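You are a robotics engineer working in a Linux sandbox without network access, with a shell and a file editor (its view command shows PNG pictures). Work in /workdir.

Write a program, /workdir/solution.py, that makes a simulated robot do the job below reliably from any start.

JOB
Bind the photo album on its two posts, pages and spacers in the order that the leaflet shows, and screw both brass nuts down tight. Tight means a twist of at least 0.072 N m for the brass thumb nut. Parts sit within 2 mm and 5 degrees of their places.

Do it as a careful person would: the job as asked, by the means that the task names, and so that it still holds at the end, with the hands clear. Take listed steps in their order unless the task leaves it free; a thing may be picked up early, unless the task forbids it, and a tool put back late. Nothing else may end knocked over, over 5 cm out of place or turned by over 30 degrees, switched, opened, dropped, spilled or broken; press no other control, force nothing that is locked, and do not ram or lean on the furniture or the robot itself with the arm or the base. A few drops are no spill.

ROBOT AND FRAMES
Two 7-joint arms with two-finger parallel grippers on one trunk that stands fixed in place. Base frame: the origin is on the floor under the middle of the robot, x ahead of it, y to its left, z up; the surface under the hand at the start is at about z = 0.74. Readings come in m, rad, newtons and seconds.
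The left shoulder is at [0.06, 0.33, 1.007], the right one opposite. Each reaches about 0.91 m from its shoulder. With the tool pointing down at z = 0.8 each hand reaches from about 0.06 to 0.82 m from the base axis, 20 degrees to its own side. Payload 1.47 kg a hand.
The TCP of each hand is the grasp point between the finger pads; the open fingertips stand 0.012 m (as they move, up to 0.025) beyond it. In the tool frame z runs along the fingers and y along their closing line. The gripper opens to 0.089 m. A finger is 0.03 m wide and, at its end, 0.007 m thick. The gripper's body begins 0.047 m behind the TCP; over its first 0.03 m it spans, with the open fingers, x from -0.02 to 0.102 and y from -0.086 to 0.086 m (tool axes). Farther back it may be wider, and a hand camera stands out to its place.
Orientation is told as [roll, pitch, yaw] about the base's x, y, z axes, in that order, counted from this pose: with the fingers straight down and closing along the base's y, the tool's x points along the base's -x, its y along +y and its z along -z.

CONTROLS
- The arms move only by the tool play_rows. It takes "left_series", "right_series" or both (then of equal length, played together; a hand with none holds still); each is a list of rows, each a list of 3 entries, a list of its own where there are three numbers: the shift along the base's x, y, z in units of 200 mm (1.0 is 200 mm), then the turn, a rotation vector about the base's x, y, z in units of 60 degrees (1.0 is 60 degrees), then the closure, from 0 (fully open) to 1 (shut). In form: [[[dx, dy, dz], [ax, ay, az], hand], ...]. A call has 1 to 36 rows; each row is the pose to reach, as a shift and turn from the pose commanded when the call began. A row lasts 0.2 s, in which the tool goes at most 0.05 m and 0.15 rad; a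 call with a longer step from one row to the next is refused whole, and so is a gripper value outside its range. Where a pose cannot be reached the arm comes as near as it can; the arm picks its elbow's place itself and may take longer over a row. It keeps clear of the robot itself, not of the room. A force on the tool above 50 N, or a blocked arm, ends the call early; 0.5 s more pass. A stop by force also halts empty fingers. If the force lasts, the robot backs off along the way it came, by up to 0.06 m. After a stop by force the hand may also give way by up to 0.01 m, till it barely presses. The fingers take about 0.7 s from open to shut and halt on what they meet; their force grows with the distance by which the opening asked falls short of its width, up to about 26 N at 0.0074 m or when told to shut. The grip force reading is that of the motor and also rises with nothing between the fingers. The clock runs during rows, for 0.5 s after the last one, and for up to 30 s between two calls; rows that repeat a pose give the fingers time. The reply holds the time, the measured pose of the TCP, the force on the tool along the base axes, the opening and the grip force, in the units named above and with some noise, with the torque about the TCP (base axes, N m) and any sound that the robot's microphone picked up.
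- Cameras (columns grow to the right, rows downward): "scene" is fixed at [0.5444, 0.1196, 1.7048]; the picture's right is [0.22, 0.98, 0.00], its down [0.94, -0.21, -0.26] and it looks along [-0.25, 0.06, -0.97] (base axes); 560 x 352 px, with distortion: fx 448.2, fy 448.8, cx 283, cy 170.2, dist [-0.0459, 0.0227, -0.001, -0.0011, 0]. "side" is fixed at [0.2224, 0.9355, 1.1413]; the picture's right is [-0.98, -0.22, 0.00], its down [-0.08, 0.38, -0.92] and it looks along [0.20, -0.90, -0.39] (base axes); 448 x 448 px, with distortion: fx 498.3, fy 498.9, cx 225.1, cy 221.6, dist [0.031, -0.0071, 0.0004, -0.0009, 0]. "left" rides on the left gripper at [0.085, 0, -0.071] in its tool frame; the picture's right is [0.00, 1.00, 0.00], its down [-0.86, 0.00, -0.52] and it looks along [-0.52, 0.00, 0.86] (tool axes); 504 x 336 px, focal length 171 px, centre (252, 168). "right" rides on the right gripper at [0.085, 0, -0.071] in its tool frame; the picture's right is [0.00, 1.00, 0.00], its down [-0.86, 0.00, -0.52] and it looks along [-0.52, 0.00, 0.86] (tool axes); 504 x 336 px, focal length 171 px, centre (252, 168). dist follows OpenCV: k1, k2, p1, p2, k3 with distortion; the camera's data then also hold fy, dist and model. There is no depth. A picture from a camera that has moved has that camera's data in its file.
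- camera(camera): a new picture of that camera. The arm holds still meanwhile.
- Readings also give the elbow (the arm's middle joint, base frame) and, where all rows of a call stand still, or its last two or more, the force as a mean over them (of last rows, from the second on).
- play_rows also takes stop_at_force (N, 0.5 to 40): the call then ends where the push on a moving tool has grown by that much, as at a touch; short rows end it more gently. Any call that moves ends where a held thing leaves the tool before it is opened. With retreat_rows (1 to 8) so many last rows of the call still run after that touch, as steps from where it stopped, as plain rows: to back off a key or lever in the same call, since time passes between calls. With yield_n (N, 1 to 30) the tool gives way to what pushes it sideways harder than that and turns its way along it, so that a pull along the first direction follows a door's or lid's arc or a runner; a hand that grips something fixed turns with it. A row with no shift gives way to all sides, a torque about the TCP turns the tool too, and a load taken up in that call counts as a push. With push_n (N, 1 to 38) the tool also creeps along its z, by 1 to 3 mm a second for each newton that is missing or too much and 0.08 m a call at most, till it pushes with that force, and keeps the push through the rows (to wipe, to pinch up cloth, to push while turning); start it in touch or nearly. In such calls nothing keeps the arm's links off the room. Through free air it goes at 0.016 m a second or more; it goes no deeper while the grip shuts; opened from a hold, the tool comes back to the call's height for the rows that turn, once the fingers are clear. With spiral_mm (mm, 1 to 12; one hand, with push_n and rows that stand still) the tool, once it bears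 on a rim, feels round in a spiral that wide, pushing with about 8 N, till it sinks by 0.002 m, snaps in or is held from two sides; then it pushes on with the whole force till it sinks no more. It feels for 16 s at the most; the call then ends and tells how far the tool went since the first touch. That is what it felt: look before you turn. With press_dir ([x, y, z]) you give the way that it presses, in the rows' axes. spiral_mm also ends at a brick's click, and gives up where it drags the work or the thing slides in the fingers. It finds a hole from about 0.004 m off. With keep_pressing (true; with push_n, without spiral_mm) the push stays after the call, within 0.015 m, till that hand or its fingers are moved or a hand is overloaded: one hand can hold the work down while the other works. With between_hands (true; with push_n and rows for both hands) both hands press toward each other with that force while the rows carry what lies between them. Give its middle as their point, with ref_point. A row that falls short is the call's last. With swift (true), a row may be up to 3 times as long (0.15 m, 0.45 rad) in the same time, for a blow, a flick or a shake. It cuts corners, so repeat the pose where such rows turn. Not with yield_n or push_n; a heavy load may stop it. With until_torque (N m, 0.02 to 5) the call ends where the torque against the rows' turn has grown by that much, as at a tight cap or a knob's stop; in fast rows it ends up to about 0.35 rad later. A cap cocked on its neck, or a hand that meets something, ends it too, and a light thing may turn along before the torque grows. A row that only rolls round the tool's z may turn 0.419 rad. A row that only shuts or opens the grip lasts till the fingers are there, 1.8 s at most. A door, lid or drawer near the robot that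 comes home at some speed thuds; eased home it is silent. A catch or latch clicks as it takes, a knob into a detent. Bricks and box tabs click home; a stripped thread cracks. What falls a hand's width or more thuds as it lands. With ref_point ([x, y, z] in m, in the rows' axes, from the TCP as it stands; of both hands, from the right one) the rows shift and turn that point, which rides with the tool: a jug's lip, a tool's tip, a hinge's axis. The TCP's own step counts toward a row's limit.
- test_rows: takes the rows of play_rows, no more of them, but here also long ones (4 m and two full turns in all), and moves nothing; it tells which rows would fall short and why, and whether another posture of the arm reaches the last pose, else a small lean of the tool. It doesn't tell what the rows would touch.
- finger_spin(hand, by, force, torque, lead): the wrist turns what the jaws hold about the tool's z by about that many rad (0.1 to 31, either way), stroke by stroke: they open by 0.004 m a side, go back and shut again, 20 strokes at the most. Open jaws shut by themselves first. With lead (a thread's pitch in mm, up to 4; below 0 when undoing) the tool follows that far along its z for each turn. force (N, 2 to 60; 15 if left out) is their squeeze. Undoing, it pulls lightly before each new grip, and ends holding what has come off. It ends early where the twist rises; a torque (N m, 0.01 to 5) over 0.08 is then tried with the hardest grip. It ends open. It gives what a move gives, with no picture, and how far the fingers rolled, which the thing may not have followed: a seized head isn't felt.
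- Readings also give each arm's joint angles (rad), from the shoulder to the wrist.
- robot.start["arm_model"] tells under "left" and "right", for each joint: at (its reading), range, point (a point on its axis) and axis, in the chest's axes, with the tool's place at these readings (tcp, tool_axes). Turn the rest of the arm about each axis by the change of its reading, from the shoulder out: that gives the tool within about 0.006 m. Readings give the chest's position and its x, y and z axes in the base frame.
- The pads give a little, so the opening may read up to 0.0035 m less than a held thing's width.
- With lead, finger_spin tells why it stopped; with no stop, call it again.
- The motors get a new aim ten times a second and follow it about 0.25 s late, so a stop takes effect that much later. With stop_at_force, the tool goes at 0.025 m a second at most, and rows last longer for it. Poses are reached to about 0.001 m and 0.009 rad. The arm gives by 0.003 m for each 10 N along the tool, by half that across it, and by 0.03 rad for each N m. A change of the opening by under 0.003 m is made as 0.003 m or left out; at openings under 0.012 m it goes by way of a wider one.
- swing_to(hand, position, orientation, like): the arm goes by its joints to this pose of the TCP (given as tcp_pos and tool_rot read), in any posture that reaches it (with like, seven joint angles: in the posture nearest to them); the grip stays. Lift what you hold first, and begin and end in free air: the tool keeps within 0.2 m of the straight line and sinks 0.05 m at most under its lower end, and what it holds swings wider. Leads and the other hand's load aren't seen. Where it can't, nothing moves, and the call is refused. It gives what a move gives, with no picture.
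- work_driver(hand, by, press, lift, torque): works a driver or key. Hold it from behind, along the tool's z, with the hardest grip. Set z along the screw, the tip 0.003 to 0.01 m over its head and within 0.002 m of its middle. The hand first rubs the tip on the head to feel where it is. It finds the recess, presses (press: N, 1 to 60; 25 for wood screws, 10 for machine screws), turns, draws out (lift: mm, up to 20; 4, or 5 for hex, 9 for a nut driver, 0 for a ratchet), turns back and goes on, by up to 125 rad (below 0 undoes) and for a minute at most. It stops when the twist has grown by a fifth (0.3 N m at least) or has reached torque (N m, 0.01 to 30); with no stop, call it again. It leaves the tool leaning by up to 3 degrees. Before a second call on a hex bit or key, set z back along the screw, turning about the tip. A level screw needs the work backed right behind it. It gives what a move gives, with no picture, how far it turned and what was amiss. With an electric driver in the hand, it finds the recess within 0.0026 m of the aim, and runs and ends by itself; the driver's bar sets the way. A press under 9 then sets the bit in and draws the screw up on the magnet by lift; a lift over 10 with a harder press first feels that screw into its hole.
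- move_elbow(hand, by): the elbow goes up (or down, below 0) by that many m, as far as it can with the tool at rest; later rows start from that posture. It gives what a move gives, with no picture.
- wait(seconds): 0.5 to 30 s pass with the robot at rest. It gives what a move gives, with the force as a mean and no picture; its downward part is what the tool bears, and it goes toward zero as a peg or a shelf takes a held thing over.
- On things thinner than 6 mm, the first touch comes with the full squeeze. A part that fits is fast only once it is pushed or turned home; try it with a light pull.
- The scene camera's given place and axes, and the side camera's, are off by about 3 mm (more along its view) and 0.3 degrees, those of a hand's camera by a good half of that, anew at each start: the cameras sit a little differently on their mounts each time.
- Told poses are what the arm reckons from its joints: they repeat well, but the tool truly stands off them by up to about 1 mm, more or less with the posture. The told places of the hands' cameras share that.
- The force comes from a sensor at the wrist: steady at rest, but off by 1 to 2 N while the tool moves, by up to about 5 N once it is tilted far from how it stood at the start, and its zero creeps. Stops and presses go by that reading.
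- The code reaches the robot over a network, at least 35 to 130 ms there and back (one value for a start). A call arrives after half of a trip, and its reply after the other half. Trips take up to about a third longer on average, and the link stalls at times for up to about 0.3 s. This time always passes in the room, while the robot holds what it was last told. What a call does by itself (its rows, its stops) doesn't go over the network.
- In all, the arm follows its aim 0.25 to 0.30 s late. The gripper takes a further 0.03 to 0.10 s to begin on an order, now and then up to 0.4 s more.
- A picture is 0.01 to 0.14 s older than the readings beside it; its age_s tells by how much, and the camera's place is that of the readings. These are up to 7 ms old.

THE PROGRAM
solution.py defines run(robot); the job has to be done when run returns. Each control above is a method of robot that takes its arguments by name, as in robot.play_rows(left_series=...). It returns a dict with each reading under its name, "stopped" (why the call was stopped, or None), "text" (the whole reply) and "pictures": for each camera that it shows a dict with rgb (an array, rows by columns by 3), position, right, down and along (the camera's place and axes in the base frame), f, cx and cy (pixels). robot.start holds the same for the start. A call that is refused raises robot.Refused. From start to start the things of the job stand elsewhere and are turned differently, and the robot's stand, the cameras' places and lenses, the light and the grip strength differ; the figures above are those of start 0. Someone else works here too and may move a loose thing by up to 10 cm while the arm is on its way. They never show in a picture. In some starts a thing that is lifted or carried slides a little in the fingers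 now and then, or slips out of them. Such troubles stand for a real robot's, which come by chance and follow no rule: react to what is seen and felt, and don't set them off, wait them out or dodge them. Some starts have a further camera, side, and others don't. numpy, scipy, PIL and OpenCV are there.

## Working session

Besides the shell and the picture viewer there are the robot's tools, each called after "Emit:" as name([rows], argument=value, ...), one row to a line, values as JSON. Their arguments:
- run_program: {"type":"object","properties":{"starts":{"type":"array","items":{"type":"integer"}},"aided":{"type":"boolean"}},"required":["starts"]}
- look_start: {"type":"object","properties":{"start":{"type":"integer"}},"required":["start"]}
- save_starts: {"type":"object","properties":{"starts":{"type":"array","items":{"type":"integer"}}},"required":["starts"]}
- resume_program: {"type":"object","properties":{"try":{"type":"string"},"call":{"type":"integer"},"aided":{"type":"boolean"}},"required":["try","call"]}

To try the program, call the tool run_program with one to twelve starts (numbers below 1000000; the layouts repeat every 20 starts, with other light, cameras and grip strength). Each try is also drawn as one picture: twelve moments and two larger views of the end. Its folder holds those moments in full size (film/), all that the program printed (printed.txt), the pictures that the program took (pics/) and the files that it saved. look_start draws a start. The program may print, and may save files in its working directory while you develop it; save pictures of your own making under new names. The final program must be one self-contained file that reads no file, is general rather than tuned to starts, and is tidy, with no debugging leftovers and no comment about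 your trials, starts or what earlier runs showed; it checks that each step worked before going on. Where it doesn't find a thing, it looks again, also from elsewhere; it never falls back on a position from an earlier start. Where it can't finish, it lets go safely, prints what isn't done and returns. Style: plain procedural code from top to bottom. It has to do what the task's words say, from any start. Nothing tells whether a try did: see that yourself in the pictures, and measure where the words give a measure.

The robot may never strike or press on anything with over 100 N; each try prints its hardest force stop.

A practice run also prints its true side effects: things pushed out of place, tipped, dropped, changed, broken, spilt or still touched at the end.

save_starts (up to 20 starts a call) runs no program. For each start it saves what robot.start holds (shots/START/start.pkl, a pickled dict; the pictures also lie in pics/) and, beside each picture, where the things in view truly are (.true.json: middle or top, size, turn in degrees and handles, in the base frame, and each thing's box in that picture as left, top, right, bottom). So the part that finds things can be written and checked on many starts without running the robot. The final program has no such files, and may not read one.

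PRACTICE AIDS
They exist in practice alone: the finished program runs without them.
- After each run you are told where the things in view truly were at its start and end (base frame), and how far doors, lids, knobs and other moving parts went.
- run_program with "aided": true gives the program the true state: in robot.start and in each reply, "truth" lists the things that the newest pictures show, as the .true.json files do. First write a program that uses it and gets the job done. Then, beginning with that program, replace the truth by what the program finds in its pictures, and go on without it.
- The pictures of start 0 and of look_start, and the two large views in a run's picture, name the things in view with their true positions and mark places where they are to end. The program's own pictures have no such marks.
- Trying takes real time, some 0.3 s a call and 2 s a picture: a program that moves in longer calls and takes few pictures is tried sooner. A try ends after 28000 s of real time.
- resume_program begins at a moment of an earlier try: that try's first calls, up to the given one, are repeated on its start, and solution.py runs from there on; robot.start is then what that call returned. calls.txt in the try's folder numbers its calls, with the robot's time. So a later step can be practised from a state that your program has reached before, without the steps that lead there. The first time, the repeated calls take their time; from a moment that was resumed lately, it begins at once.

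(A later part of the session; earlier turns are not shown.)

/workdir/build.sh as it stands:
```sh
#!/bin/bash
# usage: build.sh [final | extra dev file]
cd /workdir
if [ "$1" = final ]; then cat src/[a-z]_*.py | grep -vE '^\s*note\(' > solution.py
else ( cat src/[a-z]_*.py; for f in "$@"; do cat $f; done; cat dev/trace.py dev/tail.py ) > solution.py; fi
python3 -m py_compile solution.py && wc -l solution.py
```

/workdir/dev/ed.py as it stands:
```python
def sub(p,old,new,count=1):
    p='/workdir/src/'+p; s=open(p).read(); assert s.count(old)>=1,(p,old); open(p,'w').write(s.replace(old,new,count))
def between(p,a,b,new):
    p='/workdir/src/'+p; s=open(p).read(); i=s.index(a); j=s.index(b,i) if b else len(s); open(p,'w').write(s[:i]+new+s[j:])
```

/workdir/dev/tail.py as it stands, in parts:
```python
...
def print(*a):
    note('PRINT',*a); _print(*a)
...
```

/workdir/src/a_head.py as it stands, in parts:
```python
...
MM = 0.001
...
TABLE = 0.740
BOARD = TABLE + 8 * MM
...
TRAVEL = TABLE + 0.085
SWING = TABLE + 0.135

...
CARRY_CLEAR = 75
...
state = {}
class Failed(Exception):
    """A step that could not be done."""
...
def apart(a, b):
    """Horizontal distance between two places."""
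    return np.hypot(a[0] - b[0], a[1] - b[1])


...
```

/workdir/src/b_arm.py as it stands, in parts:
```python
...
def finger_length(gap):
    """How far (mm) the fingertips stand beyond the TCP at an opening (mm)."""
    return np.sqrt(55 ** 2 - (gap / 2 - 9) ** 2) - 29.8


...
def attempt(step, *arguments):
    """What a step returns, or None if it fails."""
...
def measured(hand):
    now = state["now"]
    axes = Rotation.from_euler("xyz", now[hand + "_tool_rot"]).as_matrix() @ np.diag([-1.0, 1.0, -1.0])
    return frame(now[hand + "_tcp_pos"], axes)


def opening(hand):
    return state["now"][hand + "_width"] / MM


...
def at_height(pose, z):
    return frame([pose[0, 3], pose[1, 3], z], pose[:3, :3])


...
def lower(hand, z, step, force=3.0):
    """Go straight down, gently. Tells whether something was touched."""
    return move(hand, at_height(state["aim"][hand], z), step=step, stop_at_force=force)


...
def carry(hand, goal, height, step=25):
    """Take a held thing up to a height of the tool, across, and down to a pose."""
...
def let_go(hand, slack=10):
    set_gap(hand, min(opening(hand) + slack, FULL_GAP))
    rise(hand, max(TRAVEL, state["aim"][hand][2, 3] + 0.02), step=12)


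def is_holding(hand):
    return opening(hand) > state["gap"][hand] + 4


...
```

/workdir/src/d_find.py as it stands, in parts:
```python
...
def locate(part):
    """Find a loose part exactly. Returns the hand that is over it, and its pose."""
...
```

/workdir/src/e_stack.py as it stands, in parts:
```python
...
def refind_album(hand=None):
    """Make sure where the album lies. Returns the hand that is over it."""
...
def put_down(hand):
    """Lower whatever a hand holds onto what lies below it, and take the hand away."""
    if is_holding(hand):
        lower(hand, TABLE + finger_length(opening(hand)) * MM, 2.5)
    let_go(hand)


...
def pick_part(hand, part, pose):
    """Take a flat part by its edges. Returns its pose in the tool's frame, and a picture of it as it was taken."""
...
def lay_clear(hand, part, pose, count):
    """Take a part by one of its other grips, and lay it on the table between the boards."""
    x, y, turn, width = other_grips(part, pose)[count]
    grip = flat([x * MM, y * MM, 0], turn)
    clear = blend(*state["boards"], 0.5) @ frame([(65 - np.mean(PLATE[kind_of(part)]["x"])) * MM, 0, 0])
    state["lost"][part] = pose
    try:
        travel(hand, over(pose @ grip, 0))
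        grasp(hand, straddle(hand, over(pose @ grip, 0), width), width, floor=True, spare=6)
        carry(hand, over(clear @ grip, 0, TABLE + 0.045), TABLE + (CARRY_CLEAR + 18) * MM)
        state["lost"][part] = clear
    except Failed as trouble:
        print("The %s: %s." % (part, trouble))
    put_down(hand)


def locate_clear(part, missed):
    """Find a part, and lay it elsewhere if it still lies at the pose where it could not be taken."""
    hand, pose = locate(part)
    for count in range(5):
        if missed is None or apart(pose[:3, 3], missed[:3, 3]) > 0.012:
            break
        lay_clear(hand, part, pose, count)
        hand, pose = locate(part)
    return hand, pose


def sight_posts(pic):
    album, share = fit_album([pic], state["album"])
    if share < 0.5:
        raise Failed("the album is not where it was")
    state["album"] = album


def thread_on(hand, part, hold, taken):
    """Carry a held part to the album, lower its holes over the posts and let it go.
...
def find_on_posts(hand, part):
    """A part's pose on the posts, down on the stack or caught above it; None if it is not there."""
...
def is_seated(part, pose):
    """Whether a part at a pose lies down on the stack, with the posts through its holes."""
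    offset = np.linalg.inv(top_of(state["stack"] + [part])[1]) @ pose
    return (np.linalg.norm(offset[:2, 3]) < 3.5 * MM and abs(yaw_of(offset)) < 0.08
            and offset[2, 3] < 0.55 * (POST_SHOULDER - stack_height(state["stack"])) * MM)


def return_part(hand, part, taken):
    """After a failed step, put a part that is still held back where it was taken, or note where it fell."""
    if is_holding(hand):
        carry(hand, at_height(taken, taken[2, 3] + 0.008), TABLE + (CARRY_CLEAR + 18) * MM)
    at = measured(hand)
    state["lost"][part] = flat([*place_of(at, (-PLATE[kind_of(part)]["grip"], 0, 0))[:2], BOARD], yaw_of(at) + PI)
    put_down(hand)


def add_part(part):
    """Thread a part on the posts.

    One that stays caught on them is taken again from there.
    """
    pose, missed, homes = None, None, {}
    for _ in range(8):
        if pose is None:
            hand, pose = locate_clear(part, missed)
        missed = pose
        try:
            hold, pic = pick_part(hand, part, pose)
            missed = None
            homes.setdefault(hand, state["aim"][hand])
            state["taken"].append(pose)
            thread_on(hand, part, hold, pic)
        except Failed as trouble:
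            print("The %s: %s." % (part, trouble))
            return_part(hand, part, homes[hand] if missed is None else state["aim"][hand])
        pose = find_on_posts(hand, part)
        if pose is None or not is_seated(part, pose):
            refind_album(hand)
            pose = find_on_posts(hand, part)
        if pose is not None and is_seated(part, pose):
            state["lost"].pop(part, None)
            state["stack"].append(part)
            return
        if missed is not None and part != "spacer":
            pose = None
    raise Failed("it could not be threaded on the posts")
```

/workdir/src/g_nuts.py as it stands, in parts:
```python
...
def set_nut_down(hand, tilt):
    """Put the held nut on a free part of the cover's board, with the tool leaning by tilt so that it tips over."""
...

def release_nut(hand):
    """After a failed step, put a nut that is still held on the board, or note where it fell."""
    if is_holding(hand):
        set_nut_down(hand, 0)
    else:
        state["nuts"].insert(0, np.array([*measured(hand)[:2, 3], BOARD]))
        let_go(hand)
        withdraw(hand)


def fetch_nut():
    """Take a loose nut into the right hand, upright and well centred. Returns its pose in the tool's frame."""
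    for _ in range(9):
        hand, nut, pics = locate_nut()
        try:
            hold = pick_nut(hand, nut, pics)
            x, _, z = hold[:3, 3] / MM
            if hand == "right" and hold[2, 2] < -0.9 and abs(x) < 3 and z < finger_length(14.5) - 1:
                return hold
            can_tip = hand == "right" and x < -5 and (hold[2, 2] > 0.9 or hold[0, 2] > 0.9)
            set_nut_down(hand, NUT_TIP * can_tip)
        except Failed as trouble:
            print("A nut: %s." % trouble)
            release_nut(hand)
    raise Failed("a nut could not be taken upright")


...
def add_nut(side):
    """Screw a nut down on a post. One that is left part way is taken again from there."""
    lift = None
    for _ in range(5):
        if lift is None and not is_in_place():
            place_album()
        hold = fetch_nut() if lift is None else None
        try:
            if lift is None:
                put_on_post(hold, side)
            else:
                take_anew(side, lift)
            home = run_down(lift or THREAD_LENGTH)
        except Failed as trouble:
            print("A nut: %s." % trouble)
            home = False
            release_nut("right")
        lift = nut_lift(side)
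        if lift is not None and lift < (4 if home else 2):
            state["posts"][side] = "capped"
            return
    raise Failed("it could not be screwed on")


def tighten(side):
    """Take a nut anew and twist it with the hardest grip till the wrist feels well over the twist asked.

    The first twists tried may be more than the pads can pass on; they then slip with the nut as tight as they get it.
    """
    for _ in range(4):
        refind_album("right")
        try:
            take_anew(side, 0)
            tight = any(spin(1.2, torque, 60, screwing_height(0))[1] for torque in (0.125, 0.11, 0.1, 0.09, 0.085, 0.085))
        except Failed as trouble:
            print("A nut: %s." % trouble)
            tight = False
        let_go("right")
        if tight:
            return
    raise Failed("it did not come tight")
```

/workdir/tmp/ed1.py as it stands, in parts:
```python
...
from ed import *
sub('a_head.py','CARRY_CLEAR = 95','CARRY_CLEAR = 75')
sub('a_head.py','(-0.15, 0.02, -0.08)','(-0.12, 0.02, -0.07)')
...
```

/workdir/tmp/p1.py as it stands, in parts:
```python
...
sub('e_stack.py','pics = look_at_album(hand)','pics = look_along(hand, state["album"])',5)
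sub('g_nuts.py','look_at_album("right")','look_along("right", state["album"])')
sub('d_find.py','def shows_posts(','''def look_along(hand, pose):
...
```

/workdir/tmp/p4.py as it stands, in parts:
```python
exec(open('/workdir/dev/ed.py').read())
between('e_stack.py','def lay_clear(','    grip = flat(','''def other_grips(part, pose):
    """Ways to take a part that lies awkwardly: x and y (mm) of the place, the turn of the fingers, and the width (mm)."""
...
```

```bash
cd /workdir && cat src/d_find.py src/f_nutsee.py
```

```text
# ---------------------------------------------------------------- looking for the flat parts

def over(pose, x, z=TRAVEL):
    """The tool above a point x mm along a part, closing across it, with its camera on the spine's side."""
    return tool([*place_of(pose, (x, 0, 0))[:2], z], yaw_of(pose) + PI)


def middle_of(part, pose):
    return place_of(pose, (np.mean(PLATE[kind_of(part)]["x"]), 0, 0))


def reversed_pose(part, pose):
    return flat(2 * middle_of(part, pose) - pose[:3, 3], yaw_of(pose) + PI)


def look_along(hand, pose):
    """Two close pictures of a flat part, or of the album, from different places."""
    pics = []
    for x in (-10, -55):
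        travel(hand, over(pose, x, TRAVEL + 0.005))
        pics.append(look(hand))
    return pics


def ahead(points):
    """How far places lie beyond the middle of the boards, towards the leaflet that leans behind them."""
    return points[..., 0] - np.mean([board[0, 3] for board in state["boards"]])


def shows_posts(pic, pose):
    """From 0 to 1, how much brass there is about where an album at this pose has the tops of its posts."""
    album, brass = flat([*pose[:2, 3], TABLE], yaw_of(pose)), cv2.blur(likeness(pic, "brass"), (3, 3))
    points = [[(x, side * POST_Y + y, POST_TOP - 3) for x in range(-6, 7) for y in range(-8, 9)] for side in (1, -1)]
    return sample(brass, project(pic, place_of(album, points))).max(1).mean()


def survey(shift):
    """Pictures of the whole work place, from both hands and from above. The hand that is in the middle goes first."""
    for hand in sorted(HANDS, key=lambda hand: SIDE[hand] * (state["aim"][hand][1, 3] - 0.1)):
        swing(hand, tool(np.array([0.44, 0.1 + 0.22 * SIDE[hand], TABLE + 0.24]) + shift, PI, 0.3))
        set_gap(hand, FULL_GAP)
    state["survey"] = [look(hand) for hand in HANDS] + [look("scene")]


def find_board(pic):
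    """The pose of the board below a hand's survey picture, or None."""
    x, y = BOARD_HALF
    patches = [patch for side in (1, -1) for near, far, weight in ((-9, -1, 0.25), (2, 12, -0.25)) for patch in (
        ("cream", *sorted((side * (x + near), side * (x + far))), -y, y, weight),
        ("cream", -x, x, *sorted((side * (y + near), side * (y + far))), weight))]
    points = grid(pic["tool"][:2, 3], (0.4, 0.36), BOARD, 4 * MM)
    score, yaw = match(pic, patches, points, np.radians(np.arange(-30, 31, 2)))
    score[np.abs(points[..., 1] - pic["tool"][1, 3]) > 0.2] = 0
    best = np.unravel_index(score.argmax(), score.shape)
    edges = np.vstack([edge for side in (1, -1) for edge in (
        line((side * x, -y, 0), (side * x, y, 0), (side, 0, 0), 30),
        line((-x, side * y, 0), (x, side * y, 0), (0, side, 0), 30))])
    pose, share = fit([pic], flat(points[best], yaw[best]), lambda eye: edges, (5, 5, 0, 0, 0, 3), (4, 2.5, 1.5))
    return pose if share > 0.6 and score[best] > 0.15 else None


def merged(hits, distance):
    """Hits (score, place, ...) from several pictures, each thing once, the best first; agreement adds to the score."""
    kept = []
    for hit in sorted(hits, key=lambda hit: -hit[0]):
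        twins = [entry for entry in kept if apart(entry[1], hit[1]) < distance]
        if twins:
            twins[0][0] += 0.3 * hit[0]
        else:
            kept.append(list(hit))
    return sorted(kept, key=lambda entry: -entry[0])


def find_boards():
    """The poses of the pages' board and of the cover's board."""
    for shift in SURVEYS:
        survey(shift)
        boards = [find_board(pic) for pic in state["survey"][:2]]
        if all(board is not None for board in boards):
            return boards
    raise Failed("the two boards were not found")


def candidates(part, z):
    """Rough poses of a part in the survey's pictures, the likeliest first."""
    hits = [(score - 0.15 * (pic["camera"] == "scene"), pose[:3, 3], pose)
            for pic in state["survey"] for score, pose in search(pic, part, z)]
    return [pose for score, _, pose in merged(hits, 0.016) if score > 0.45]


def is_bound(pose):
    return bool(state["stack"]) and apart(pose[:3, 3], state["album"][:3, 3]) < 0.008


def centre_on(hand, part, rough):
    """Bring the camera over the holes or posts of a part that is near a rough pose.

    Returns the picture and the part's pose in it, or None if no such part is in view.
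    """
    for _ in range(4):
        travel(hand, over(rough, -60, TRAVEL + 0.015))
        pic = look(hand)
        hits = search(pic, part, rough[2, 3], rough[:3, 3], (0.13, 0.13), 2 * MM)
        hits = [(score - 2 * apart(middle_of(part, pose), middle_of(part, rough)), pose) for score, pose in hits
                if score > 0.5 and not (part == "spacer" and is_bound(pose))]
        if not hits:
            return None
        pose = max(hits, key=lambda hit: hit[0])[1]
        if part in ("spacer", "back"):
            pose = max((pose, reversed_pose(part, pose)), key=lambda way: shows_posts(pic, way) * (part == "back")
                       + 0.05 * np.cos(yaw_of(way) - yaw_of(rough)))
        if apart(pose[:3, 3], rough[:3, 3]) < 0.015 and abs(wrap(yaw_of(pose) - yaw_of(rough))) < 0.25:
            return pic, pose
        rough = pose
    return None


def find_part(hand, part, rough):
    """The exact pose of a loose part, from two close pictures; None if it is not near the rough pose."""
    found = centre_on(hand, part, rough)
    if not found:
        return None
    above, pose = found
    pose, _ = fit_plate([above], part, pose, (4, 4, 0, 0, 0, 5))
    move(hand, over(pose, -25, TRAVEL - 0.005))
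    pics, eye = [above, look(hand)], above["position"]
    floors = (TABLE,) if part == "back" else (RIBS, BOARD, TABLE, TABLE + stack_height(state["stack"]) * MM)
    level = [(z, 0, 0) for z in floors]
    leaning = [(TABLE + z * MM, roll, pitch) for z in (8, 18, 28, POST_TOP)
               for roll, pitch in ((0, -0.25), (0, 0.15), (0.25, 0), (-0.25, 0))]
    for lies, spread in ((level, (3, 3, 2, 1, 1, 4)), (leaning, (3, 3, 4, 6, 5, 4))):
        starts = [frame(eye + (pose[:3, 3] - eye) * (z - eye[2]) / (pose[2, 3] - eye[2]),
                        pose[:3, :3] @ rotation([roll, pitch, 0])) for z, roll, pitch in lies]
        exact, share = max((fit_plate(pics, part, start, spread) for start in starts), key=lambda result: result[1])
        note("find", part, _show(exact), share)
        if share > 0.6:
            return exact
    return None


def locate(part):
    """Find a loose part exactly. Returns the hand that is over it, and its pose."""
    for shift in (None, *SURVEYS):
        if shift is not None:
            survey(shift)
        places = [state["lost"].pop(part)] if part in state["lost"] else []
        places += [pose for pose in candidates(part, TABLE if part == "back" else RIBS)
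                   if not any(apart(pose[:3, 3], gone[:3, 3]) < 0.015 for gone in state["taken"] if shift is None)
                   and not (part == "spacer" and is_bound(pose))]
        for rough in places[:3]:
            if part == "spacer" and np.cos(yaw_of(rough)) < 0:
                rough = reversed_pose(part, rough)
            hand = nearer_hand(rough[:3, 3], state["place"][:3, 3])
            pose = attempt(find_part, hand, part, rough)
            if pose is not None:
                return hand, pose
    raise Failed("it was not found")


# ---------------------------------------------------------------- looking for the nuts

def nut_spots(pic, least, centre=(0.48, 0.1), half=(0.3, 0.56)):
    """Places, each with its score, where a picture shows a lone patch of brass of a loose nut's size."""
    patches = [("brass", -5, 5, -5, 5, 1.0)] + [patch for near, far in ((-24, -17), (17, 24)) for patch in (
        ("brass", near, far, -17, 17, -0.5), ("brass", -17, 17, near, far, -0.5))]
    points = grid(centre, half, BOARD + 2 * MM, 1.5 * MM)
    score, _ = match(hide(pic, state["album"], (-9, 9), 27, (28, 50)), patches, points, [0])
    score = cv2.GaussianBlur(score, (0, 0), 1.5)
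    found = []
    while len(found) < 8 and score.max() > least:
        best = np.unravel_index(score.argmax(), score.shape)
        found.append((float(score[best]), points[best]))
        score[np.linalg.norm(points - points[best], axis=2) < 0.014] = 0
    return found


def is_lying(nut):
    return abs(nut[2, 2]) < 0.7


def turned_over(nut):
    return nut @ np.diag([1.0, -1.0, -1.0, 1.0])


def lying_nut(position, heading):
    """The pose of a nut on its side, with its closed end towards a heading."""
    return frame(position, rotation(heading * UP) @ rotation([0, PI / 2, 0]))


def nut_view(position, yaw):
    """The tool's pose from which its camera looks down at a nut aslant, with the pads' line across the view."""
    view = tool([*position[:2], max(position[2] - 0.007, BOARD) + 0.06], yaw) @ frame([-0.005, 0, 0])
    view[0, 3] -= max(ahead(place_of(view, GRIPPER)).max() - 0.24, 0)
    return view


def hole_depth(pic, nut):
    """How dark the middle of a nut's -z end is against its rim: over 0.3 for a hole, near 0 for a closed end."""
    rings = [arc((0, 0, -NUT_HEIGHT / 2), radius, np.arange(16) * PI / 8)[:, :3] for radius in (1.2, 4.6)]
    middle, rim = sample(pic["hsv"][..., 2], project(pic, place_of(nut, rings)))
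    return 1 - middle.mean() / max(np.percentile(rim, 35), 0.01)


def fit_nut(pics, spot):
    """The best standing and the best lying pose, either way round, of a nut near a spot in the first picture.

    Only those with which the pictures agree are returned, the better one first.
    """
    eye, fits = pics[0]["position"], {False: [], True: []}
    on_board = any(covers(board, (12 - BOARD_HALF[0], BOARD_HALF[0] - 12), BOARD_HALF[1] - 12, spot) for board in state["boards"])
    for floor in (TABLE, BOARD, RIBS, TABLE + stack_height(state["stack"]) * MM)[on_board:]:
        centre = eye + (spot - eye) * (floor + NUT_MIDDLE * MM - eye[2]) / (spot[2] - eye[2])
        for start in [frame(centre), turned_over(frame(centre))] + [lying_nut(centre, k * PI / 3) for k in range(6)]:
            spread = (0, 3, 3, 20, 0, 0) if is_lying(start) else (3, 3, 0, 0, 0, 0)
            pose, _ = fit(pics, start, nut_edges, spread, (5, 3), "brass")
            pose, share = fit(pics, pose, lambda eye: nut_edges(eye, True), spread, (2.5, 2, 1.5))
            fits[is_lying(start)].append((share - 0.03 * is_lying(start), pose))
    best = sorted((max(group, key=lambda result: result[0]) for group in fits.values()), key=lambda result: -result[0])
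    note("fits", [(round(share, 2), _show(pose)) for share, pose in best])
    return [pose for share, pose in best if share > max(0.45, best[0][0] - 0.15)]


def open_end_down(hand, nut, pics):
    """A nut's pose with -z at the end that has the hole; None if a lying one shows a hole at neither end."""
    if not is_lying(nut):
        upright = frame(nut[:3, 3])
        return turned_over(upright) if max(hole_depth(pic, turned_over(upright)) for pic in pics) > 0.2 else upright
    ends = []
    for pose in (nut, turned_over(nut)):
        views = [nut_view(nut[:3, 3], np.arctan2(pose[1, 2], pose[0, 2]) + aside) for aside in (0, 0.3, -0.3)]
        move(hand, next(view for view in views if abs(wrist_angle(hand, view)) < 2.9))
        ends.append((hole_depth(look(hand), pose), pose))
    depth, pose = max(ends, key=lambda end: end[0])
    return pose if depth > 0.12 else None


def examine_nut(hand, spot):
    """Look from several sides at a loose nut near a spot. Returns its pose and the pictures, or None."""
    for _ in range(4):
        travel(hand, nut_view(spot, PI))
        pics = [look(hand)]
        hits = nut_spots(pics[0], 0.3, spot, (0.13, 0.13))
        if not hits:
            return None
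        rough, spot = spot, max(hits, key=lambda hit: hit[0] - 3 * apart(hit[1], spot))[1]
        if apart(spot, rough) > 0.015:
            continue
        for yaw in (PI - 1.3, PI + 1.3):
            move(hand, nut_view(spot, yaw))
            pics.append(look(hand))
        for pose in fit_nut(pics, spot):
            nut = open_end_down(hand, pose, pics)
            if nut is not None:
                return nut, pics
    return None


def loose_nuts(least):
    """The places at which the survey's pictures show loose nuts with at least a given score, the likeliest first."""
    hits = [hit for pic in state["survey"] for hit in nut_spots(pic, 0.7 * least) if ahead(hit[1]) < 0.185]
    return [spot for score, spot in merged(hits, 0.016) if score > least][:4]


def locate_nut():
    """Find a loose nut exactly. Returns the hand that is over it, its pose and the close pictures of it."""
    for shift in (None, *SURVEYS):
        if shift is not None:
            survey(shift)
            state["nuts"] = loose_nuts(0.2 if any(shift) else 0.5)
        while state["nuts"]:
            spot = state["nuts"].pop(0)
            hand = "right" if 0.2 < reach("right", spot) < 0.69 else "left"
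            found = attempt(examine_nut, hand, spot)
            if found:
                nut, pics = found
                state["nuts"] = [nut[:3, 3]] + [other for other in state["nuts"] if apart(other, nut[:3, 3]) > 0.015]
                return hand, nut, pics
    raise Failed("no loose nut was found")
```

```bash
cd /workdir && cat src/c_see.py
```

```text
# ---------------------------------------------------------------- pictures

def project(pic, points):
    offset = np.asarray(points, float) - pic["position"]
    depth = np.maximum(offset @ pic["along"], 1e-3)
    x, y = np.clip(offset @ pic["right"] / depth, -4, 4), np.clip(offset @ pic["down"] / depth, -4, 4)
    if "dist" in pic:
        k1, k2, p1, p2, k3 = pic["dist"]
        r = x * x + y * y
        gain = 1 + k1 * r + k2 * r ** 2 + k3 * r ** 3
        x, y = x * gain + 2 * p1 * x * y + p2 * (r + 2 * x * x), y * gain + p1 * (r + 2 * y * y) + 2 * p2 * x * y
    return np.stack([pic["f"] * x + pic["cx"] - 0.5, pic.get("fy", pic["f"]) * y + pic["cy"] - 0.5], -1)


def sample(image, pixels, method=cv2.INTER_LINEAR):
    """An image's values at a two-dimensional array of pixel places; zero outside it."""
    pixels = np.float32(pixels)
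    return cv2.remap(image, pixels[..., 0], pixels[..., 1], method)


def grid(centre, half, z, cell):
    """A level grid of points about a centre; rows run along y and columns along x."""
    x, y = (centre[k] + np.arange(-half[k], half[k], cell) for k in (0, 1))
    return np.stack(np.broadcast_arrays(x[None, :], y[:, None], z), -1)


def free_view(pic, pose, gap):
    """A mask of the pixels of a hand's picture that its own gripper does not hide."""
    mask = np.ones(pic["rgb"].shape[:2], np.float32)
    mask[292:] = 0
    tip, inner = finger_length(gap), gap / 2
    for side in (1, -1):
        for near, far in (((inner - 0.3, inner + 9, tip), (inner - 0.3, inner + 15, tip - 36)),
                          ((inner - 2, inner + 22, tip - 28), (20, 75, -45))):
            corners = [(x, side * y, z) for *ys, z in (near, far) for y in ys for x in (-16, 17)]
            cv2.fillConvexPoly(mask, cv2.convexHull(np.int32(np.round(project(pic, place_of(pose, corners))))), 0)
    return cv2.erode(mask, np.ones((3, 3)))


def white_balance(pic):
    """Gains that give the table, the commonest pale surface in the work area, its grey-green."""
    colours = sample(pic["image"], project(pic, grid((0.48, 0.1), (0.16, 0.6), TABLE, 5 * MM))).reshape(-1, 3)
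    pale = (colours.min(1) > 45) & (colours.max(1) < 245) & (np.ptp(colours, axis=1) < 0.3 * colours.max(1))
    colours = colours[pale]
    if len(colours) < 100:
        return np.ones(3)
    greenness = colours[:, 1] / colours[:, 0]
    table = np.median(colours[greenness > np.median(greenness)], 0)
    return table.mean() / table * [0.985, 1.06, 0.955]


def prepare(camera, reply):
    """A reply's picture with its camera's place corrected, a mask of the free view, and hue and saturation."""
    pic = dict(reply["pictures"][camera], camera=camera, like={})
    pic["image"] = np.float32(pic["rgb"])
    pic["free"] = np.ones(pic["rgb"].shape[:2], np.float32)
    if camera in HANDS:
        pic["tool"] = measured(camera)
        pic["position"] = pic["position"] + pic["tool"][:3, :3] @ state["mount"].get(camera, np.zeros(3))
        pic["free"] = free_view(pic, pic["tool"], opening(camera))
    if camera not in state["balance"]:
        state["balance"][camera] = white_balance(pic)
    balanced = cv2.GaussianBlur(pic["image"], (0, 0), 0.6) * np.float32(state["balance"][camera] / 255)
    pic["hsv"] = cv2.cvtColor(balanced, cv2.COLOR_RGB2HSV)
    return pic


def look(camera):
    return prepare(camera, command("camera", camera=camera))


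def likeness(pic, colour):
    """For each pixel, from 0 to 1, how well it matches one of the COLOURS."""
    if colour not in pic["like"]:
        hue, saturation, value = np.moveaxis(pic["hsv"], 2, 0)
        middle, spread, low, high = COLOURS[colour]
        terms = (2 - np.abs((hue - middle + 180) % 360 - 180) / spread * 1.5, (saturation - low) / 0.08 + 0.5,
                 (high - saturation) / 0.08 + 0.5, (value - 0.04) / 0.05)
        overexposed = np.clip((value - 0.86) / 0.06, 0, 1) * (saturation < high) * (colour == "cream")
        pic["like"][colour] = np.float32(np.maximum(np.prod(np.clip(terms, 0, 1), 0), overexposed))
    return pic["like"][colour]


# ---------------------------------------------------------------- finding things roughly: templates

def template(part):
    """Patches (colour, x range, y range, weight) in a part's frame; a perfect match scores about 1."""
    plate, colour = PLATE[kind_of(part)], colour_of(part)
    (tail, head), half = plate["x"], plate["half"]
    if part in PAGES:
        tail = -22
    patches = [(colour, tail + 1, head - 1, 1 - half, half - 1, 0.7 if part in PAGES else 1.0),
               (colour, head + 1.5, head + 6, -half, half, -0.25),
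               (colour, tail, head, half + 1.5, half + 6, -0.25), (colour, tail, head, -half - 6, -half - 1.5, -0.25)]
    if part in PAGES:
        return patches + [(colour, -114, -106, TAB[part] - 5, TAB[part] + 5, 0.2), ("plain", -99, -27, -22, 22, -0.25),
                          ("plain", -26, -22.5, -25, 25, 0.15), ("plain", -100, -26, 23, 26, 0.05),
                          ("plain", -100, -26, -26, -23, 0.05)]
    patches.append((colour, tail - 6, tail - 1.5, -half, half, -0.25))
    if part == "cover":
        patches += [("pink", -50, -38, -7, 7, 0.2), ("teal", -84, -72, -19, 19, -0.4)]
    if part == "back":
        patches += [("pink", -60, -34, -7, 7, -0.6), ("plain", -84, -10, -19, 19, -1.0)]
    return patches


def match(pic, patches, points, yaws):
    """The best score, and its yaw, of a template laid at each point of a grid."""
    cell = (points[0, 1, 0] - points[0, 0, 0]) / MM
    pixels = project(pic, points)
    free = sample(pic["free"], pixels)
    size = int(np.hypot(np.abs([p[1:3] for p in patches]).max(), np.abs([p[3:5] for p in patches]).max()) / cell) + 1
    steps = np.arange(-size, size + 1) * cell
    layers = {name: sample(likeness(pic, name), pixels) * free for name in {p[0] for p in patches}}
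    scores = np.zeros((len(yaws),) + free.shape, np.float32)
    for score, yaw in zip(scores, yaws):
        x = steps[None, :] * np.cos(yaw) + steps[:, None] * np.sin(yaw)
        y = steps[:, None] * np.cos(yaw) - steps[None, :] * np.sin(yaw)
        for name, values in layers.items():
            kernel = np.zeros(x.shape, np.float32)
            for _, x0, x1, y0, y1, weight in (p for p in patches if p[0] == name):
                inside = (np.clip(np.minimum(x - x0, x1 - x) / cell + 0.5, 0, 1)
                          * np.clip(np.minimum(y - y0, y1 - y) / cell + 0.5, 0, 1))
                kernel += weight * inside / inside.sum()
            score += cv2.filter2D(values, -1, kernel, borderType=cv2.BORDER_CONSTANT)
    return scores.max(0), np.asarray(yaws)[scores.argmax(0)]


def search(pic, part, z, centre=(0.48, 0.1), half=(0.3, 0.56), cell=2.5 * MM, yaws=None):
    """The likeliest poses of a part that lies at height z, each with its score, the best first."""
    if yaws is None:
        yaws = np.radians(np.arange(-90, 90, 7.5) if part in ("spacer", "back") else np.arange(-180, 180, 7.5))
    points = grid(centre, half, z + PLATE[kind_of(part)]["thick"] * MM, cell)
    score, yaw = match(pic, template(part), points, yaws)
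    found = []
    while len(found) < 5 and score.max() > 0.35:
        best = np.unravel_index(score.argmax(), score.shape)
        found.append((float(score[best]), flat([*points[best][:2], z], yaw[best])))
        score[np.linalg.norm(points - points[best], axis=2) < 0.022] = 0
    return found


# ---------------------------------------------------------------- finding things exactly: edges

def line(a, b, outward, count):
    """Edge samples along a line: rows of point (mm), direction and outward direction."""
    a, b = np.array(a, float), np.array(b, float)
    points = a + (b - a) * (np.arange(count)[:, None] + 0.5) / count
    return np.hstack([points, np.tile(np.r_[(b - a) / np.linalg.norm(b - a), outward], (count, 1))])


def arc(centre, radius, angles):
    outward = np.stack([np.cos(angles), np.sin(angles), 0 * angles], 1)
    return np.hstack([centre + radius * outward, np.cross(UP, outward), outward])


def plate_edges(part, eye):
    """The outline of a part's plain plate as seen from eye (mm, in its frame)."""
    plate = PLATE[kind_of(part)]
    (tail, head), half, top = plate["x"], plate["half"], plate["thick"]
    z = -plate["under"] if eye[0] > head else top
    edges = [line((head, 4 - half, z), (head, half - 4, z), (1, 0, 0), 20)]
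    if part in PAGES:
        tail = -23
    else:
        z = 0 if eye[0] < tail else top
        edges.append(line((tail, 4 - half, z), (tail, half - 4, z), (-1, 0, 0), 16))
    for side in (1, -1):
        z = 0 if side * eye[1] > half else top
        edges.append(line((tail + 3, side * half, z), (head - 3, side * half, z), (0, side, 0), 8 + (head - tail) // 6))
    return np.vstack(edges)


def hole_edges(part):
    top = PLATE[kind_of(part)]["thick"]
    return np.vstack([arc((0, side * POST_Y, top), HOLE_RADIUS, np.arange(12) * PI / 6) for side in (1, -1)])


def post_edges(eye, bottom, side):
    """The outline of a post, from a height (mm) up to its tip."""
    centre = np.array([0, side * POST_Y, 0])
    facing = np.arctan2(eye[1] - centre[1], eye[0] - centre[0])
    edges = [arc(centre + (POST_TOP - 1) * UP, POST_RADIUS, facing + PI + np.linspace(-1.1, 1.1, 5))]
    for outward in (np.array([-np.sin(facing), np.cos(facing), 0]) * way for way in (1, -1)):
        foot = centre + POST_RADIUS * outward
        edges.append(line(foot + bottom * UP, foot + (POST_TOP - 1) * UP, outward, 8))
    return np.vstack(edges)


def nut_edges(eye, face=False):
    """A nut's outline as seen from eye (mm), with the whole rim of the end in view if face is set.

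    Its frame lies at its middle, with z towards its closed, narrower end.
    """
    half, angles = NUT_HEIGHT / 2, np.arange(24) * PI / 12
    slope = (NUT_RADIUS - NUT_TOP_RADIUS) / NUT_HEIGHT
    limit = (NUT_RADIUS + NUT_TOP_RADIUS) / 2 - slope * eye[2]
    facing = np.cos(angles) * eye[0] + np.sin(angles) * eye[1] > limit
    edges = []
    for end, radius in ((1, NUT_TOP_RADIUS), (-1, NUT_RADIUS)):
        in_view = end * eye[2] > half
        edges.append(arc(end * half * UP, radius, angles[(facing != in_view) | (face and in_view)]))
        edges[-1][:, 8] = end
        angle = np.arctan2(eye[1], eye[0]) + end * np.arccos(np.clip(limit / np.hypot(*eye[:2]), -1, 1))
        outward = np.array([np.cos(angle), np.sin(angle), 0])
        edges.append(line(NUT_RADIUS * outward - half * UP, NUT_TOP_RADIUS * outward + half * UP, outward, 5))
    return np.vstack(edges)


def find_edges(pic, pose, edges, span, colour):
    """Search span pixels across each edge: for where a colour ends, or without one for the sharpest change.

    Returns the pixel found, the edge's normal in the picture, and whether it is in view and was found.
    """
    pixels = project(pic, place_of(pose, edges[:, :3]))
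    along = project(pic, place_of(pose, edges[:, :3] + 0.1 * edges[:, 3:6])) - pixels
    normal = along[:, ::-1] * [1, -1] / (np.linalg.norm(along, axis=1, keepdims=True) + 1e-9)
    outward = project(pic, place_of(pose, edges[:, :3] + 0.1 * edges[:, 6:9])) - pixels
    normal *= np.where((normal * outward).sum(1) < 0, -1, 1)[:, None]
    steps = np.arange(-span - 2, span + 2.01, 0.25)
    path = pixels[:, None] + normal[:, None] * steps[None, :, None]
    if colour:
        slope = -gaussian_filter1d(sample(likeness(pic, colour), path), 4, axis=1, order=1, mode="nearest") * 30
    else:
        slope = gaussian_filter1d(sample(pic["image"], path, cv2.INTER_CUBIC), 2.5, axis=1, order=1, mode="nearest")
        slope = np.linalg.norm(slope, axis=2)
    peak = (slope * (1 - 0.3 * (steps / span) ** 2))[:, 8:-8].argmax(1) + 8
    before, top, after = (slope[np.arange(len(peak)), peak + k] for k in (-1, 0, 1))
    offset = steps[peak] + 0.25 * np.clip((before - after) / (2 * (before - 2 * top + after) - 1e-9), -2, 2)
    seen = sample(pic["free"], path[:, [len(steps) // 2 - 6, len(steps) // 2 + 6]]).min(1) > 0.99
    return pixels + normal * offset[:, None], normal, seen, seen & (top > 1.0) & (peak > 8) & (peak < len(steps) - 9)


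def fit(pics, pose, edges_from, spread, spans, colour=None):
    """Move a pose till the edges that edges_from(eye) lists lie on those in the pictures.

    spread tells how far it may be off: x, y, z in mm and three turns in degrees, in its own frame.
    Returns the pose and the share of the edges in view that agree with it.
    """
    def moved(change):
        return pose @ frame(change[:3] * MM, rotation(np.radians(change[3:])))

    def misses(change):
        return np.concatenate([((project(pic, place_of(moved(change), edges[:, :3])) - pixel) * normal).sum(1)[found]
                               for pic, edges, (pixel, normal, _, found) in views])

    change, prior = np.zeros(6), 1 / np.square(np.maximum(spread, 1e-3))
    for span in spans:
        views = []
        for pic in pics:
            edges = edges_from(place_of(np.linalg.inv(moved(change)), pic["position"] / MM) / MM)
            views.append((pic, edges, find_edges(pic, moved(change), edges, span, colour)))
        for _ in range(3):
            miss = misses(change)
            jacobian = np.stack([(misses(change + 0.01 * axis) - miss) / 0.01 for axis in np.eye(6)], 1)
            weighted = jacobian.T / (1 + (miss / (0.25 * span)) ** 2)
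            change -= np.linalg.solve(weighted @ jacobian + np.diag(prior), weighted @ miss + prior * change)
    seen = sum(view[2][2].sum() for view in views)
    return moved(change), (np.abs(misses(change)) < 0.9).sum() / max(seen, 0.5 * sum(len(view[1]) for view in views))


def calibrate(hand, pic):
    """Find how the camera sits on its mount from where it sees the open fingers."""
    edges = np.vstack([edge for side in (1, -1) for edge in (
        line((14.6, side * 52.3, 9.5), (14.6, side * 52.3, -3), (0, side, 0), 10),
        line((10.6, side * 44.8, 11.05), (-11.8, side * 44.8, 11.05), (0, -side, 0), 14),
        line((-14.8, side * 44.8, 8), (-14.8, side * 44.8, -17), (0, -side, 0), 12),
        line((14.6, side * 47.3, 11.05), (14.6, side * 51.3, 11.05), (0, 0, 1), 3))])
    nominal = frame(pic["position"], pic["tool"][:3, :3]) @ frame([-0.085, 0, 0.071])
    whole = dict(pic, free=np.ones_like(pic["free"]))
    fingers, share = fit([whole], nominal, lambda eye: edges, (3, 3, 3, 0, 0, 0), (7, 5, 3, 2, 1.5, 1.5))
    if share > 0.75:
        state["mount"][hand] = -(np.linalg.inv(nominal) @ fingers)[:3, 3]
    return share > 0.75


def hide(pic, pose, xs, half, zs):
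    """A picture in which what a box covers (mm, in a pose's frame) no longer counts as in view."""
    corners = [(x, y, z) for x in xs for y in (-half, half) for z in zs]
    mask = np.ones_like(pic["free"])
    cv2.fillConvexPoly(mask, cv2.convexHull(np.int32(np.round(project(pic, place_of(pose, corners))))), 0)
    return dict(pic, free=pic["free"] * cv2.erode(mask, np.ones((5, 5))))


def part_edges(part, eye):
    if part == "back":
        return np.vstack([plate_edges(part, eye), post_edges(eye, 12, 1), post_edges(eye, 12, -1)])
    return np.vstack([plate_edges(part, eye), hole_edges(part)])


def fit_plate(pics, part, pose, spread):
    """A flat part's exact pose from a rough one, and how well the pictures agree."""
    pose, rough = fit(pics, pose, lambda eye: plate_edges(part, eye), spread, (8, 5, 3), colour_of(part))
    fits = [fit(pics, pose @ frame([shift * MM, 0, 0]), lambda eye: part_edges(part, eye), np.minimum(spread, 2),
                (2.5, 1.5, 1.5)) for shift in (0, -1.5, 1.5)]
    pose, share = max(fits, key=lambda result: result[1])
    return pose, min(share, rough + 0.3)


def fit_held(pic, part, hold, spread):
    """A held part's pose in the tool's frame, and how well the picture agrees. The pads centre and square it."""
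    squared = frame([hold[0, 3], 0, hold[2, 3]], rotation([0, np.arcsin(hold[2, 0]) * -1, 0]) @ np.diag([1.0, -1.0, -1.0]))
    fits = [fit([pic], pic["tool"] @ squared @ frame([0, 0, drop * MM], rotation([roll, 0, 0])),
                lambda eye: part_edges(part, eye), (spread, 0.2, 1.5 + spread, 3, 2, 0.3), (4, 2.5, 1.5, 1.5))
            for drop, roll in ((0, 0), (0, 0.07), (0, -0.07), (-2.5, 0), (2.5, 0))]
    pose, share = max(fits, key=lambda result: result[1])
    return np.linalg.inv(pic["tool"]) @ pose, share


def droop(before, after, hold):
    """By how much (rad) the tail of a held part has sunk between two pictures, going by the pattern on its face."""
    face = [[(x, y, 3) for x in range(-104, -24, 2)] for y in range(-22, 23, 2)]

    def pattern(pic, pose):
        values = sample(cv2.GaussianBlur(pic["image"], (0, 0), 1), project(pic, place_of(pic["tool"] @ pose, face)))
        values -= values.mean((0, 1))
        return values / np.linalg.norm(values)

    first = pattern(before, hold)
    return max(((first * pattern(after, hold @ frame([x * MM, 0, 0], rotation([0, -angle, 0])))).sum(), angle)
               for angle in np.radians(np.arange(0, 41, 2)) for x in range(-6, 7, 2))[1]


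def stack_height(parts):
    """The height (mm) of the album with these parts on its back."""
    return sum(PLATE[kind_of(part)]["thick"] + PLATE[kind_of(part)]["under"] for part in ["back", *parts])


def nut_seat(side):
    """The middle (mm, in the album's frame) of a nut that is screwed down."""
    return np.array([0, side * POST_Y, stack_height(ORDER) + NUT_HEIGHT / 2])


def album_edges(eye):
    """The back's end, each post that is known to be bare, and each nut that is known to be down."""
    edges = [line((13, -26, 0), (13, 26, 0), (1, 0, 0), 24)]
    for side, post in state["posts"].items():
        if post == "capped":
            edges.append(nut_edges(eye - nut_seat(side), True) + np.r_[nut_seat(side), np.zeros(6)])
        elif post == "bare":
            edges.append(post_edges(eye, stack_height(state["stack"]) + 1, side))
    return np.vstack(edges)


def fit_album(pics, pose):
    """The album's exact pose from a close guess, and how well the pictures agree."""
    start = flat([pose[0, 3], pose[1, 3], TABLE], yaw_of(pose))
    return max((fit(pics, start @ frame([shift * MM, 0, 0]), album_edges, (2, 2, 0.5, 0, 0, 3), (4, 2.5, 1.5, 1.5))
                for shift in (0, -1.5, 1.5)), key=lambda result: result[1])
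```

```bash
cd /workdir && cat dev/e9.py dev/e10.py dev/sum.sh dev/ed.py dev/tail.py; ls
```

```text
# ---- stress test: let things go at a random point of a carry
import sys as _sys
_rng=None; _plan={}
_move=move
def move(hand, goal, step=30, **options):
    global _rng
    if _rng is None: _rng=np.random.default_rng(int(abs(state["now"]["left_tcp_pos"][0])*1e5+abs(state["now"]["right_tcp_pos"][1])*1e4)+_SEED)
    names=[]; f=_sys._getframe(1)
    while f: names.append(f.f_code.co_name); f=f.f_back
    job=[n for n in names if n in ('thread_on','put_on_post','move_album')]
    start=state["aim"][hand]
    if job and is_holding(hand) and not options and 'grasp' not in names and 'let_go' not in names and job[0] in _JOBS:
        key=(job[0],len(state["stack"]),tuple(state["posts"].values()))
        way=np.linalg.norm(goal[:3,3]-start[:3,3])
        if key not in _plan: _plan[key]=_rng.uniform(0.3,6.8 if job[0]!='move_album' else 3.5)
        if _plan[key] is not None:
            cost=way/(step*MM)*0.2+0.3
            if cost>_plan[key]:
                share=_plan[key]/cost; _plan[key]=None
                _move(hand, blend(start,goal,share), step)
                gap=state["gap"][hand]; set_gap(hand,opening(hand)+4); set_gap(hand,gap)
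                note("DROP",key,_show(np.linalg.inv(state["album"])@measured(hand)),names[:3])
                raise Failed("test drop")
            _plan[key]-=cost
    return _move(hand, goal, step, **options)
_SEED=0; _JOBS=('thread_on','put_on_post','move_album')


# ---- stress test: drop one part again and again, and take it again
_C=[0]; _lay=lay_clear
def lay_clear(*a):
    _C[0]+=1; return _lay(*a)
def run(robot):
    start_up(robot)
    rng=np.random.default_rng(int(abs(state["now"]["left_tcp_pos"][0])*1e5+abs(state["now"]["right_tcp_pos"][1])*1e4)+_SEED)
    set_out()
    part=_PARTS[rng.integers(len(_PARTS))]
    res=[]; home=None
    for trial in range(_N):
        missed=None; tries=''
        for k in range(3):
            _C[0]=0; hand,pose=locate_clear(part,missed); tries+='R'*_C[0]
            missed=pose
            try:
                hold,pic=pick_part(hand,part,pose); missed=None; tries+='o'; break
            except Failed as e:
                print(e); tries+='x'
                return_part(hand,part,state["aim"][hand])
        res.append(tries); note("TRIAL",trial,tries)
        if missed is not None: break
        if home is None: home=state["aim"][hand]
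        state["taken"].append(pose)
        goal=blend(at_height(home,0.83),over(state["album"],-52,0.83),rng.uniform(0.1,0.8))
        goal=tool(goal[:3,3]+[*rng.uniform(-0.012,0.012,2),0],yaw_of(goal))
        goal[2,3]=TABLE+(CARRY_CLEAR+18)*MM
        try:
            carry(hand,goal,goal[2,3])
            set_gap(hand,opening(hand)+4); set_gap(hand,48)
        except Failed as e: print(e)
        return_part(hand,part,home)
    print(part,' '.join(res))
    clear_hands()
_SEED=1; _N=9; _PARTS=("blue","orange","green","red","spacer","spacer","cover","cover")
#!/bin/bash
# brief of runs: sum.sh 025
for d in /workdir/runs/$1_start*; do
 echo "== $(basename $d) $(tail -n1 $d/printed.txt)"
 grep -E "PRINT|leant|Traceback|Error|REFUSED|thud|crack" $d/log.txt | cut -c1-${2:-170} | uniq | head -${3:-12}
 echo "   probes: $(grep '# probe' $d/log.txt | awk '{ if ($3=="nut") printf "n%s ", $NF; else printf "%s", substr($NF,1,1)=="o" ? "o " : substr($NF,1,1) }')"
 echo "   spins: $(grep '# spin' $d/log.txt | sed -E 's/.*\(([0-9.e-]+), (.).*/\1\2/' | tr '\n' ' ')"
done
def sub(p,old,new,count=1):
    p='/workdir/src/'+p; s=open(p).read(); assert s.count(old)>=1,(p,old); open(p,'w').write(s.replace(old,new,count))
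def between(p,a,b,new):
    p='/workdir/src/'+p; s=open(p).read(); i=s.index(a); j=s.index(b,i) if b else len(s); open(p,'w').write(s[:i]+new+s[j:])


# ======== development recorder ========
import pickle, traceback, time
np.set_printoptions(precision=2, suppress=True, linewidth=200)
_NAME={'blue':'lake page','red':'poppies page','orange':'sunset page','green':'daisies page','spacer':'spacer strip','cover':'album cover','back':'album back'}
_PICS=[]; _LOG=[]; _print=print
def note(*a):
    _LOG.append('# '+' '.join(str(x) for x in a))
def print(*a):
    note('PRINT',*a); _print(*a)
def _brief(r,h):
    return f"p{(np.array(r[h+'_tcp_pos'])*1e3).round(1).tolist()} r{r[h+'_tool_rot']} F{r[h+'_ft_force']} T{r[h+'_wrist_torque']} w{r[h+'_width']*1e3:.1f} g{r[h+'_grasp_force']} j3={r[h+'_joint angles'][2]:.2f} j7={r[h+'_joint angles'][6]:.2f}"
class _Proxy:
    def __init__(s,robot): s._r=robot; s.start=robot.start; s.Refused=robot.Refused; s.n=0
    def __getattr__(s,name):
        def call(**k):
            import sys
            f=sys._getframe(1); chain=[]
            while f and len(chain)<6:
                if f.f_code.co_name not in ('command','play','run','<listcomp>','<genexpr>','wrapped'): chain.append(f.f_code.co_name)
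                if f.f_code.co_name=='run': break
                f=f.f_back
            tag='<'.join(chain)
            s.n+=1
            try: r=getattr(s._r,name)(**k)
            except Exception as e:
                _LOG.append(f'{s.n} {name} {tag} REFUSED {e}'); raise
            r0=r; r={**state['now'],**r}
            if name=='camera' and not _PICS: _LOG.append(str(list(r0))+r0['text'][:600])
            h=k.get('hand') or ('left' if 'left_series' in k else 'right' if 'right_series' in k else None)
            opts={a:b for a,b in k.items() if not a.endswith('_series') and a not in ('hand','like','position','orientation')}
            line=f"{s.n} t{r['clock']:.1f} {name} {tag} {opts or ''}"
            if h: line+=f" {h[0].upper()} "+_brief(r,h)
            if name=='play_rows' and not r['stopped']:
                g=state['aim'][h][:3,3]+np.array(k[h+'_series'][-1][0])*0.2; line+=f" E{((np.array(r[h+'_tcp_pos'])-g)*1e3).round(1).tolist()}"
            if name=='camera':
                line+=f" PIC{len(_PICS)}"
                _PICS.append(dict(tag=f"{s.n} {tag}",cam=k['camera'],pic=r['pictures'][k['camera']],state={a:b for a,b in r.items() if a!='pictures'},
                    mount=dict(state.get('mount',{})),balance=dict(state.get('balance',{})),album=state.get('album'),stack=list(state.get('stack',[]))))
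            if r['stopped']: line+=' STOP:'+r['stopped'][:160]
            _LOG.append(line)
            if name!='camera':
                for l in r['text'].split('\n'):
                    if l.strip() and not l.startswith(('left_','right_','chest','clock','stops so','left joints','right joints')) and not (r['stopped'] and r['stopped'][:30] in l): _LOG.append('      > '+l[:400])
            return r0
        return call
def true_poses(part):
    tr=state['now'].get('truth') or []
    out=[]
    for t in tr:
        if t['name']==_NAME.get(part,'brass thumb nut'):
            off={'page':52,'spacer':0,'cover':47,'back':47}.get(kind_of(part),0)
            T=flat(t['centre'],np.radians(t['yaw']+90)); out.append((flat(place_of(T,(off,0,0)),yaw_of(T)),t))
    return out
def _show(p): return f"{(p[:3,3]*1e3).round(1).tolist()} yaw {np.degrees(yaw_of(p)):.1f} lean {np.degrees(lean_of(p)):.1f}"
def _fmt(x):
    if isinstance(x,np.ndarray) and x.shape==(4,4): return _show(x)
    if isinstance(x,(tuple,list)): return '('+', '.join(_fmt(y) for y in x)+')'
    if isinstance(x,dict): return 'pic' if 'rgb' in x else '{'+', '.join(f'{a}: {_fmt(b)}' for a,b in x.items())+'}'
    if isinstance(x,(float,np.floating)): return f'{x:.4g}'
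    if isinstance(x,np.ndarray): return str(x.round(4).tolist()) if x.size<10 else 'array'
    return str(x)[:40]
def _trace(name):
    fn=globals().get(name)
    if not fn: return
    def wrapped(*a,**k):
        try: r=fn(*a,**k)
        except Failed as e:
            note(name,[x for x in a if isinstance(x,str)],'FAILED',e); raise
        parts=[x for x in a if isinstance(x,str) and x in _NAME] or (['nut'] if 'nut' in name else ['back'] if 'album' in name else [])
        p=r[0] if isinstance(r,tuple) and len(r) else r
        extra=''
        if parts and isinstance(p,np.ndarray) and p.shape==(4,4) and true_poses(parts[0]):
            T,t=min(true_poses(parts[0]),key=lambda q: apart(q[0][:3,3],p[:3,3]))
            extra=f" | true {_show(T)} tilt {t['tilt']}"
        note(name,[x for x in a if isinstance(x,str)],'->',_fmt(r)+extra)
        return r
    globals()[name]=wrapped
for _n in TRACE: _trace(_n)
_run=run
def run(robot):
    t0=time.process_time()
    try: _run(_Proxy(robot))
    except Exception:
        _LOG.append(traceback.format_exc()); _print(traceback.format_exc()[-1200:])
    _print('clock %.0f cpu %.0f pics %d'%(state['now']['clock'],time.process_time()-t0,len(_PICS)))
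    open('log.txt','w').write('\n'.join(_LOG)+'\n')
    pickle.dump(_PICS,open('pics.pkl','wb'))
__pycache__
build.sh
dev
pics
runs
shots
solution.py
src
start0
tmp
```

```bash
cd /workdir && cat > tmp/e1.py <<'EOF'
import sys; sys.path.insert(0,'/workdir/dev')
from ed import *
sub('e_stack.py','''    if is_holding(hand):
        lower(hand, TABLE + finger_length(opening(hand)) * MM, 2.5)
    let_go(hand)
''','''    if is_holding(hand):
        attempt(lower, hand, TABLE + finger_length(opening(hand)) * MM, 2.5)
    attempt(let_go, hand)
''')
sub('e_stack.py','''        carry(hand, at_height(taken, taken[2, 3] + 0.008), TABLE + (CARRY_CLEAR + 18) * MM)
''','''        attempt(carry, hand, at_height(taken, taken[2, 3] + 0.008), CARRY)
''')
sub('e_stack.py','''TABLE + 0.045), TABLE + (CARRY_CLEAR + 18) * MM)''','''TABLE + 0.045), CARRY)''')
sub('a_head.py','''SWING = TABLE + 0.135''','''CARRY = TABLE + 0.093
SWING = TABLE + 0.135''')
between('e_stack.py','def locate_clear','def sight_posts','''def locate_clear(part, misses):
    """Find a part, given the poses at which it could not be taken. One that seems stuck is first laid elsewhere."""
    hand, pose = locate(part)
    if len(misses) > 1 or any(apart(pose[:3, 3], miss[:3, 3]) < 0.012 for miss in misses):
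        for count in range(5):
            before = pose
            lay_clear(hand, part, pose, count)
            hand, pose = locate(part)
            if apart(pose[:3, 3], before[:3, 3]) > 0.012:
                break
    return hand, pose


''')
between('e_stack.py','def add_part',None,'''def add_part(part):
    """Thread a part on the posts. One that stays caught on them is taken again from there."""
    pose, misses, homes = None, [], {}
    for _ in range(8):
        if pose is None:
            hand, pose = locate_clear(part, misses)
        misses = misses[-1:] + [pose]
        try:
            hold, pic = pick_part(hand, part, pose)
            misses = []
            homes.setdefault(hand, state["aim"][hand])
            state["taken"].append(pose)
            thread_on(hand, part, hold, pic)
        except Failed as trouble:
            print("The %s: %s." % (part, trouble))
            return_part(hand, part, state["aim"][hand] if misses else homes[hand])
        pose = attempt(find_on_posts, hand, part)
        if pose is None or not is_seated(part, pose):
            refind_album(hand)
            pose = find_on_posts(hand, part)
        if pose is not None and is_seated(part, pose):
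            state["lost"].pop(part, None)
            state["stack"].append(part)
            return
        if misses and part != "spacer":
            pose = None
    raise Failed("it could not be threaded on the posts")


''')
between('g_nuts.py','def release_nut','def fetch_nut','''def release_nut(hand):
    """After a failed step, put a nut that is still held on the board, or note where it fell."""
    if is_holding(hand):
        try:
            set_nut_down(hand, 0)
            return
        except Failed as trouble:
            print("A nut: %s." % trouble)
    state["nuts"].insert(0, np.array([*measured(hand)[:2, 3], BOARD]))
    put_down(hand)
    attempt(withdraw, hand)


''')
sub('g_nuts.py','''            home = False
            release_nut("right")
''','''            home = False
            attempt(release_nut if lift is None else let_go, "right")
''')
sub('g_nuts.py','''            tight = False
        let_go("right")
''','''            tight = False
        attempt(let_go, "right")
''')
EOF
python3 tmp/e1.py && sed -i 's/missed=None; tries=/missed=[]; tries=/; s/missed=pose$/missed=missed[-1:]+[pose]/; s/missed=None; tries+=/missed=[]; tries+=/; s/if missed is not None: break/if missed: break/' dev/e10.py && sed -i 's/^_SEED=0; _JOBS=.*/_SEED=3; _JOBS=("put_on_post","move_album")/' dev/e9.py && ./build.sh dev/e9.py && cat dev/trace.py
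```

```text
1702 solution.py
TRACE=['locate','is_seated','find_on_posts','thread_on','centre_on','fit_album','calibrate','grasp','fit_held','find_part','fit_nut','find_board','examine_nut','pick_nut','loose_nuts','hole_depth','binding_place','put_on_post','droop','nut_lift','shows_posts','measure_album','find_album','spin']
```

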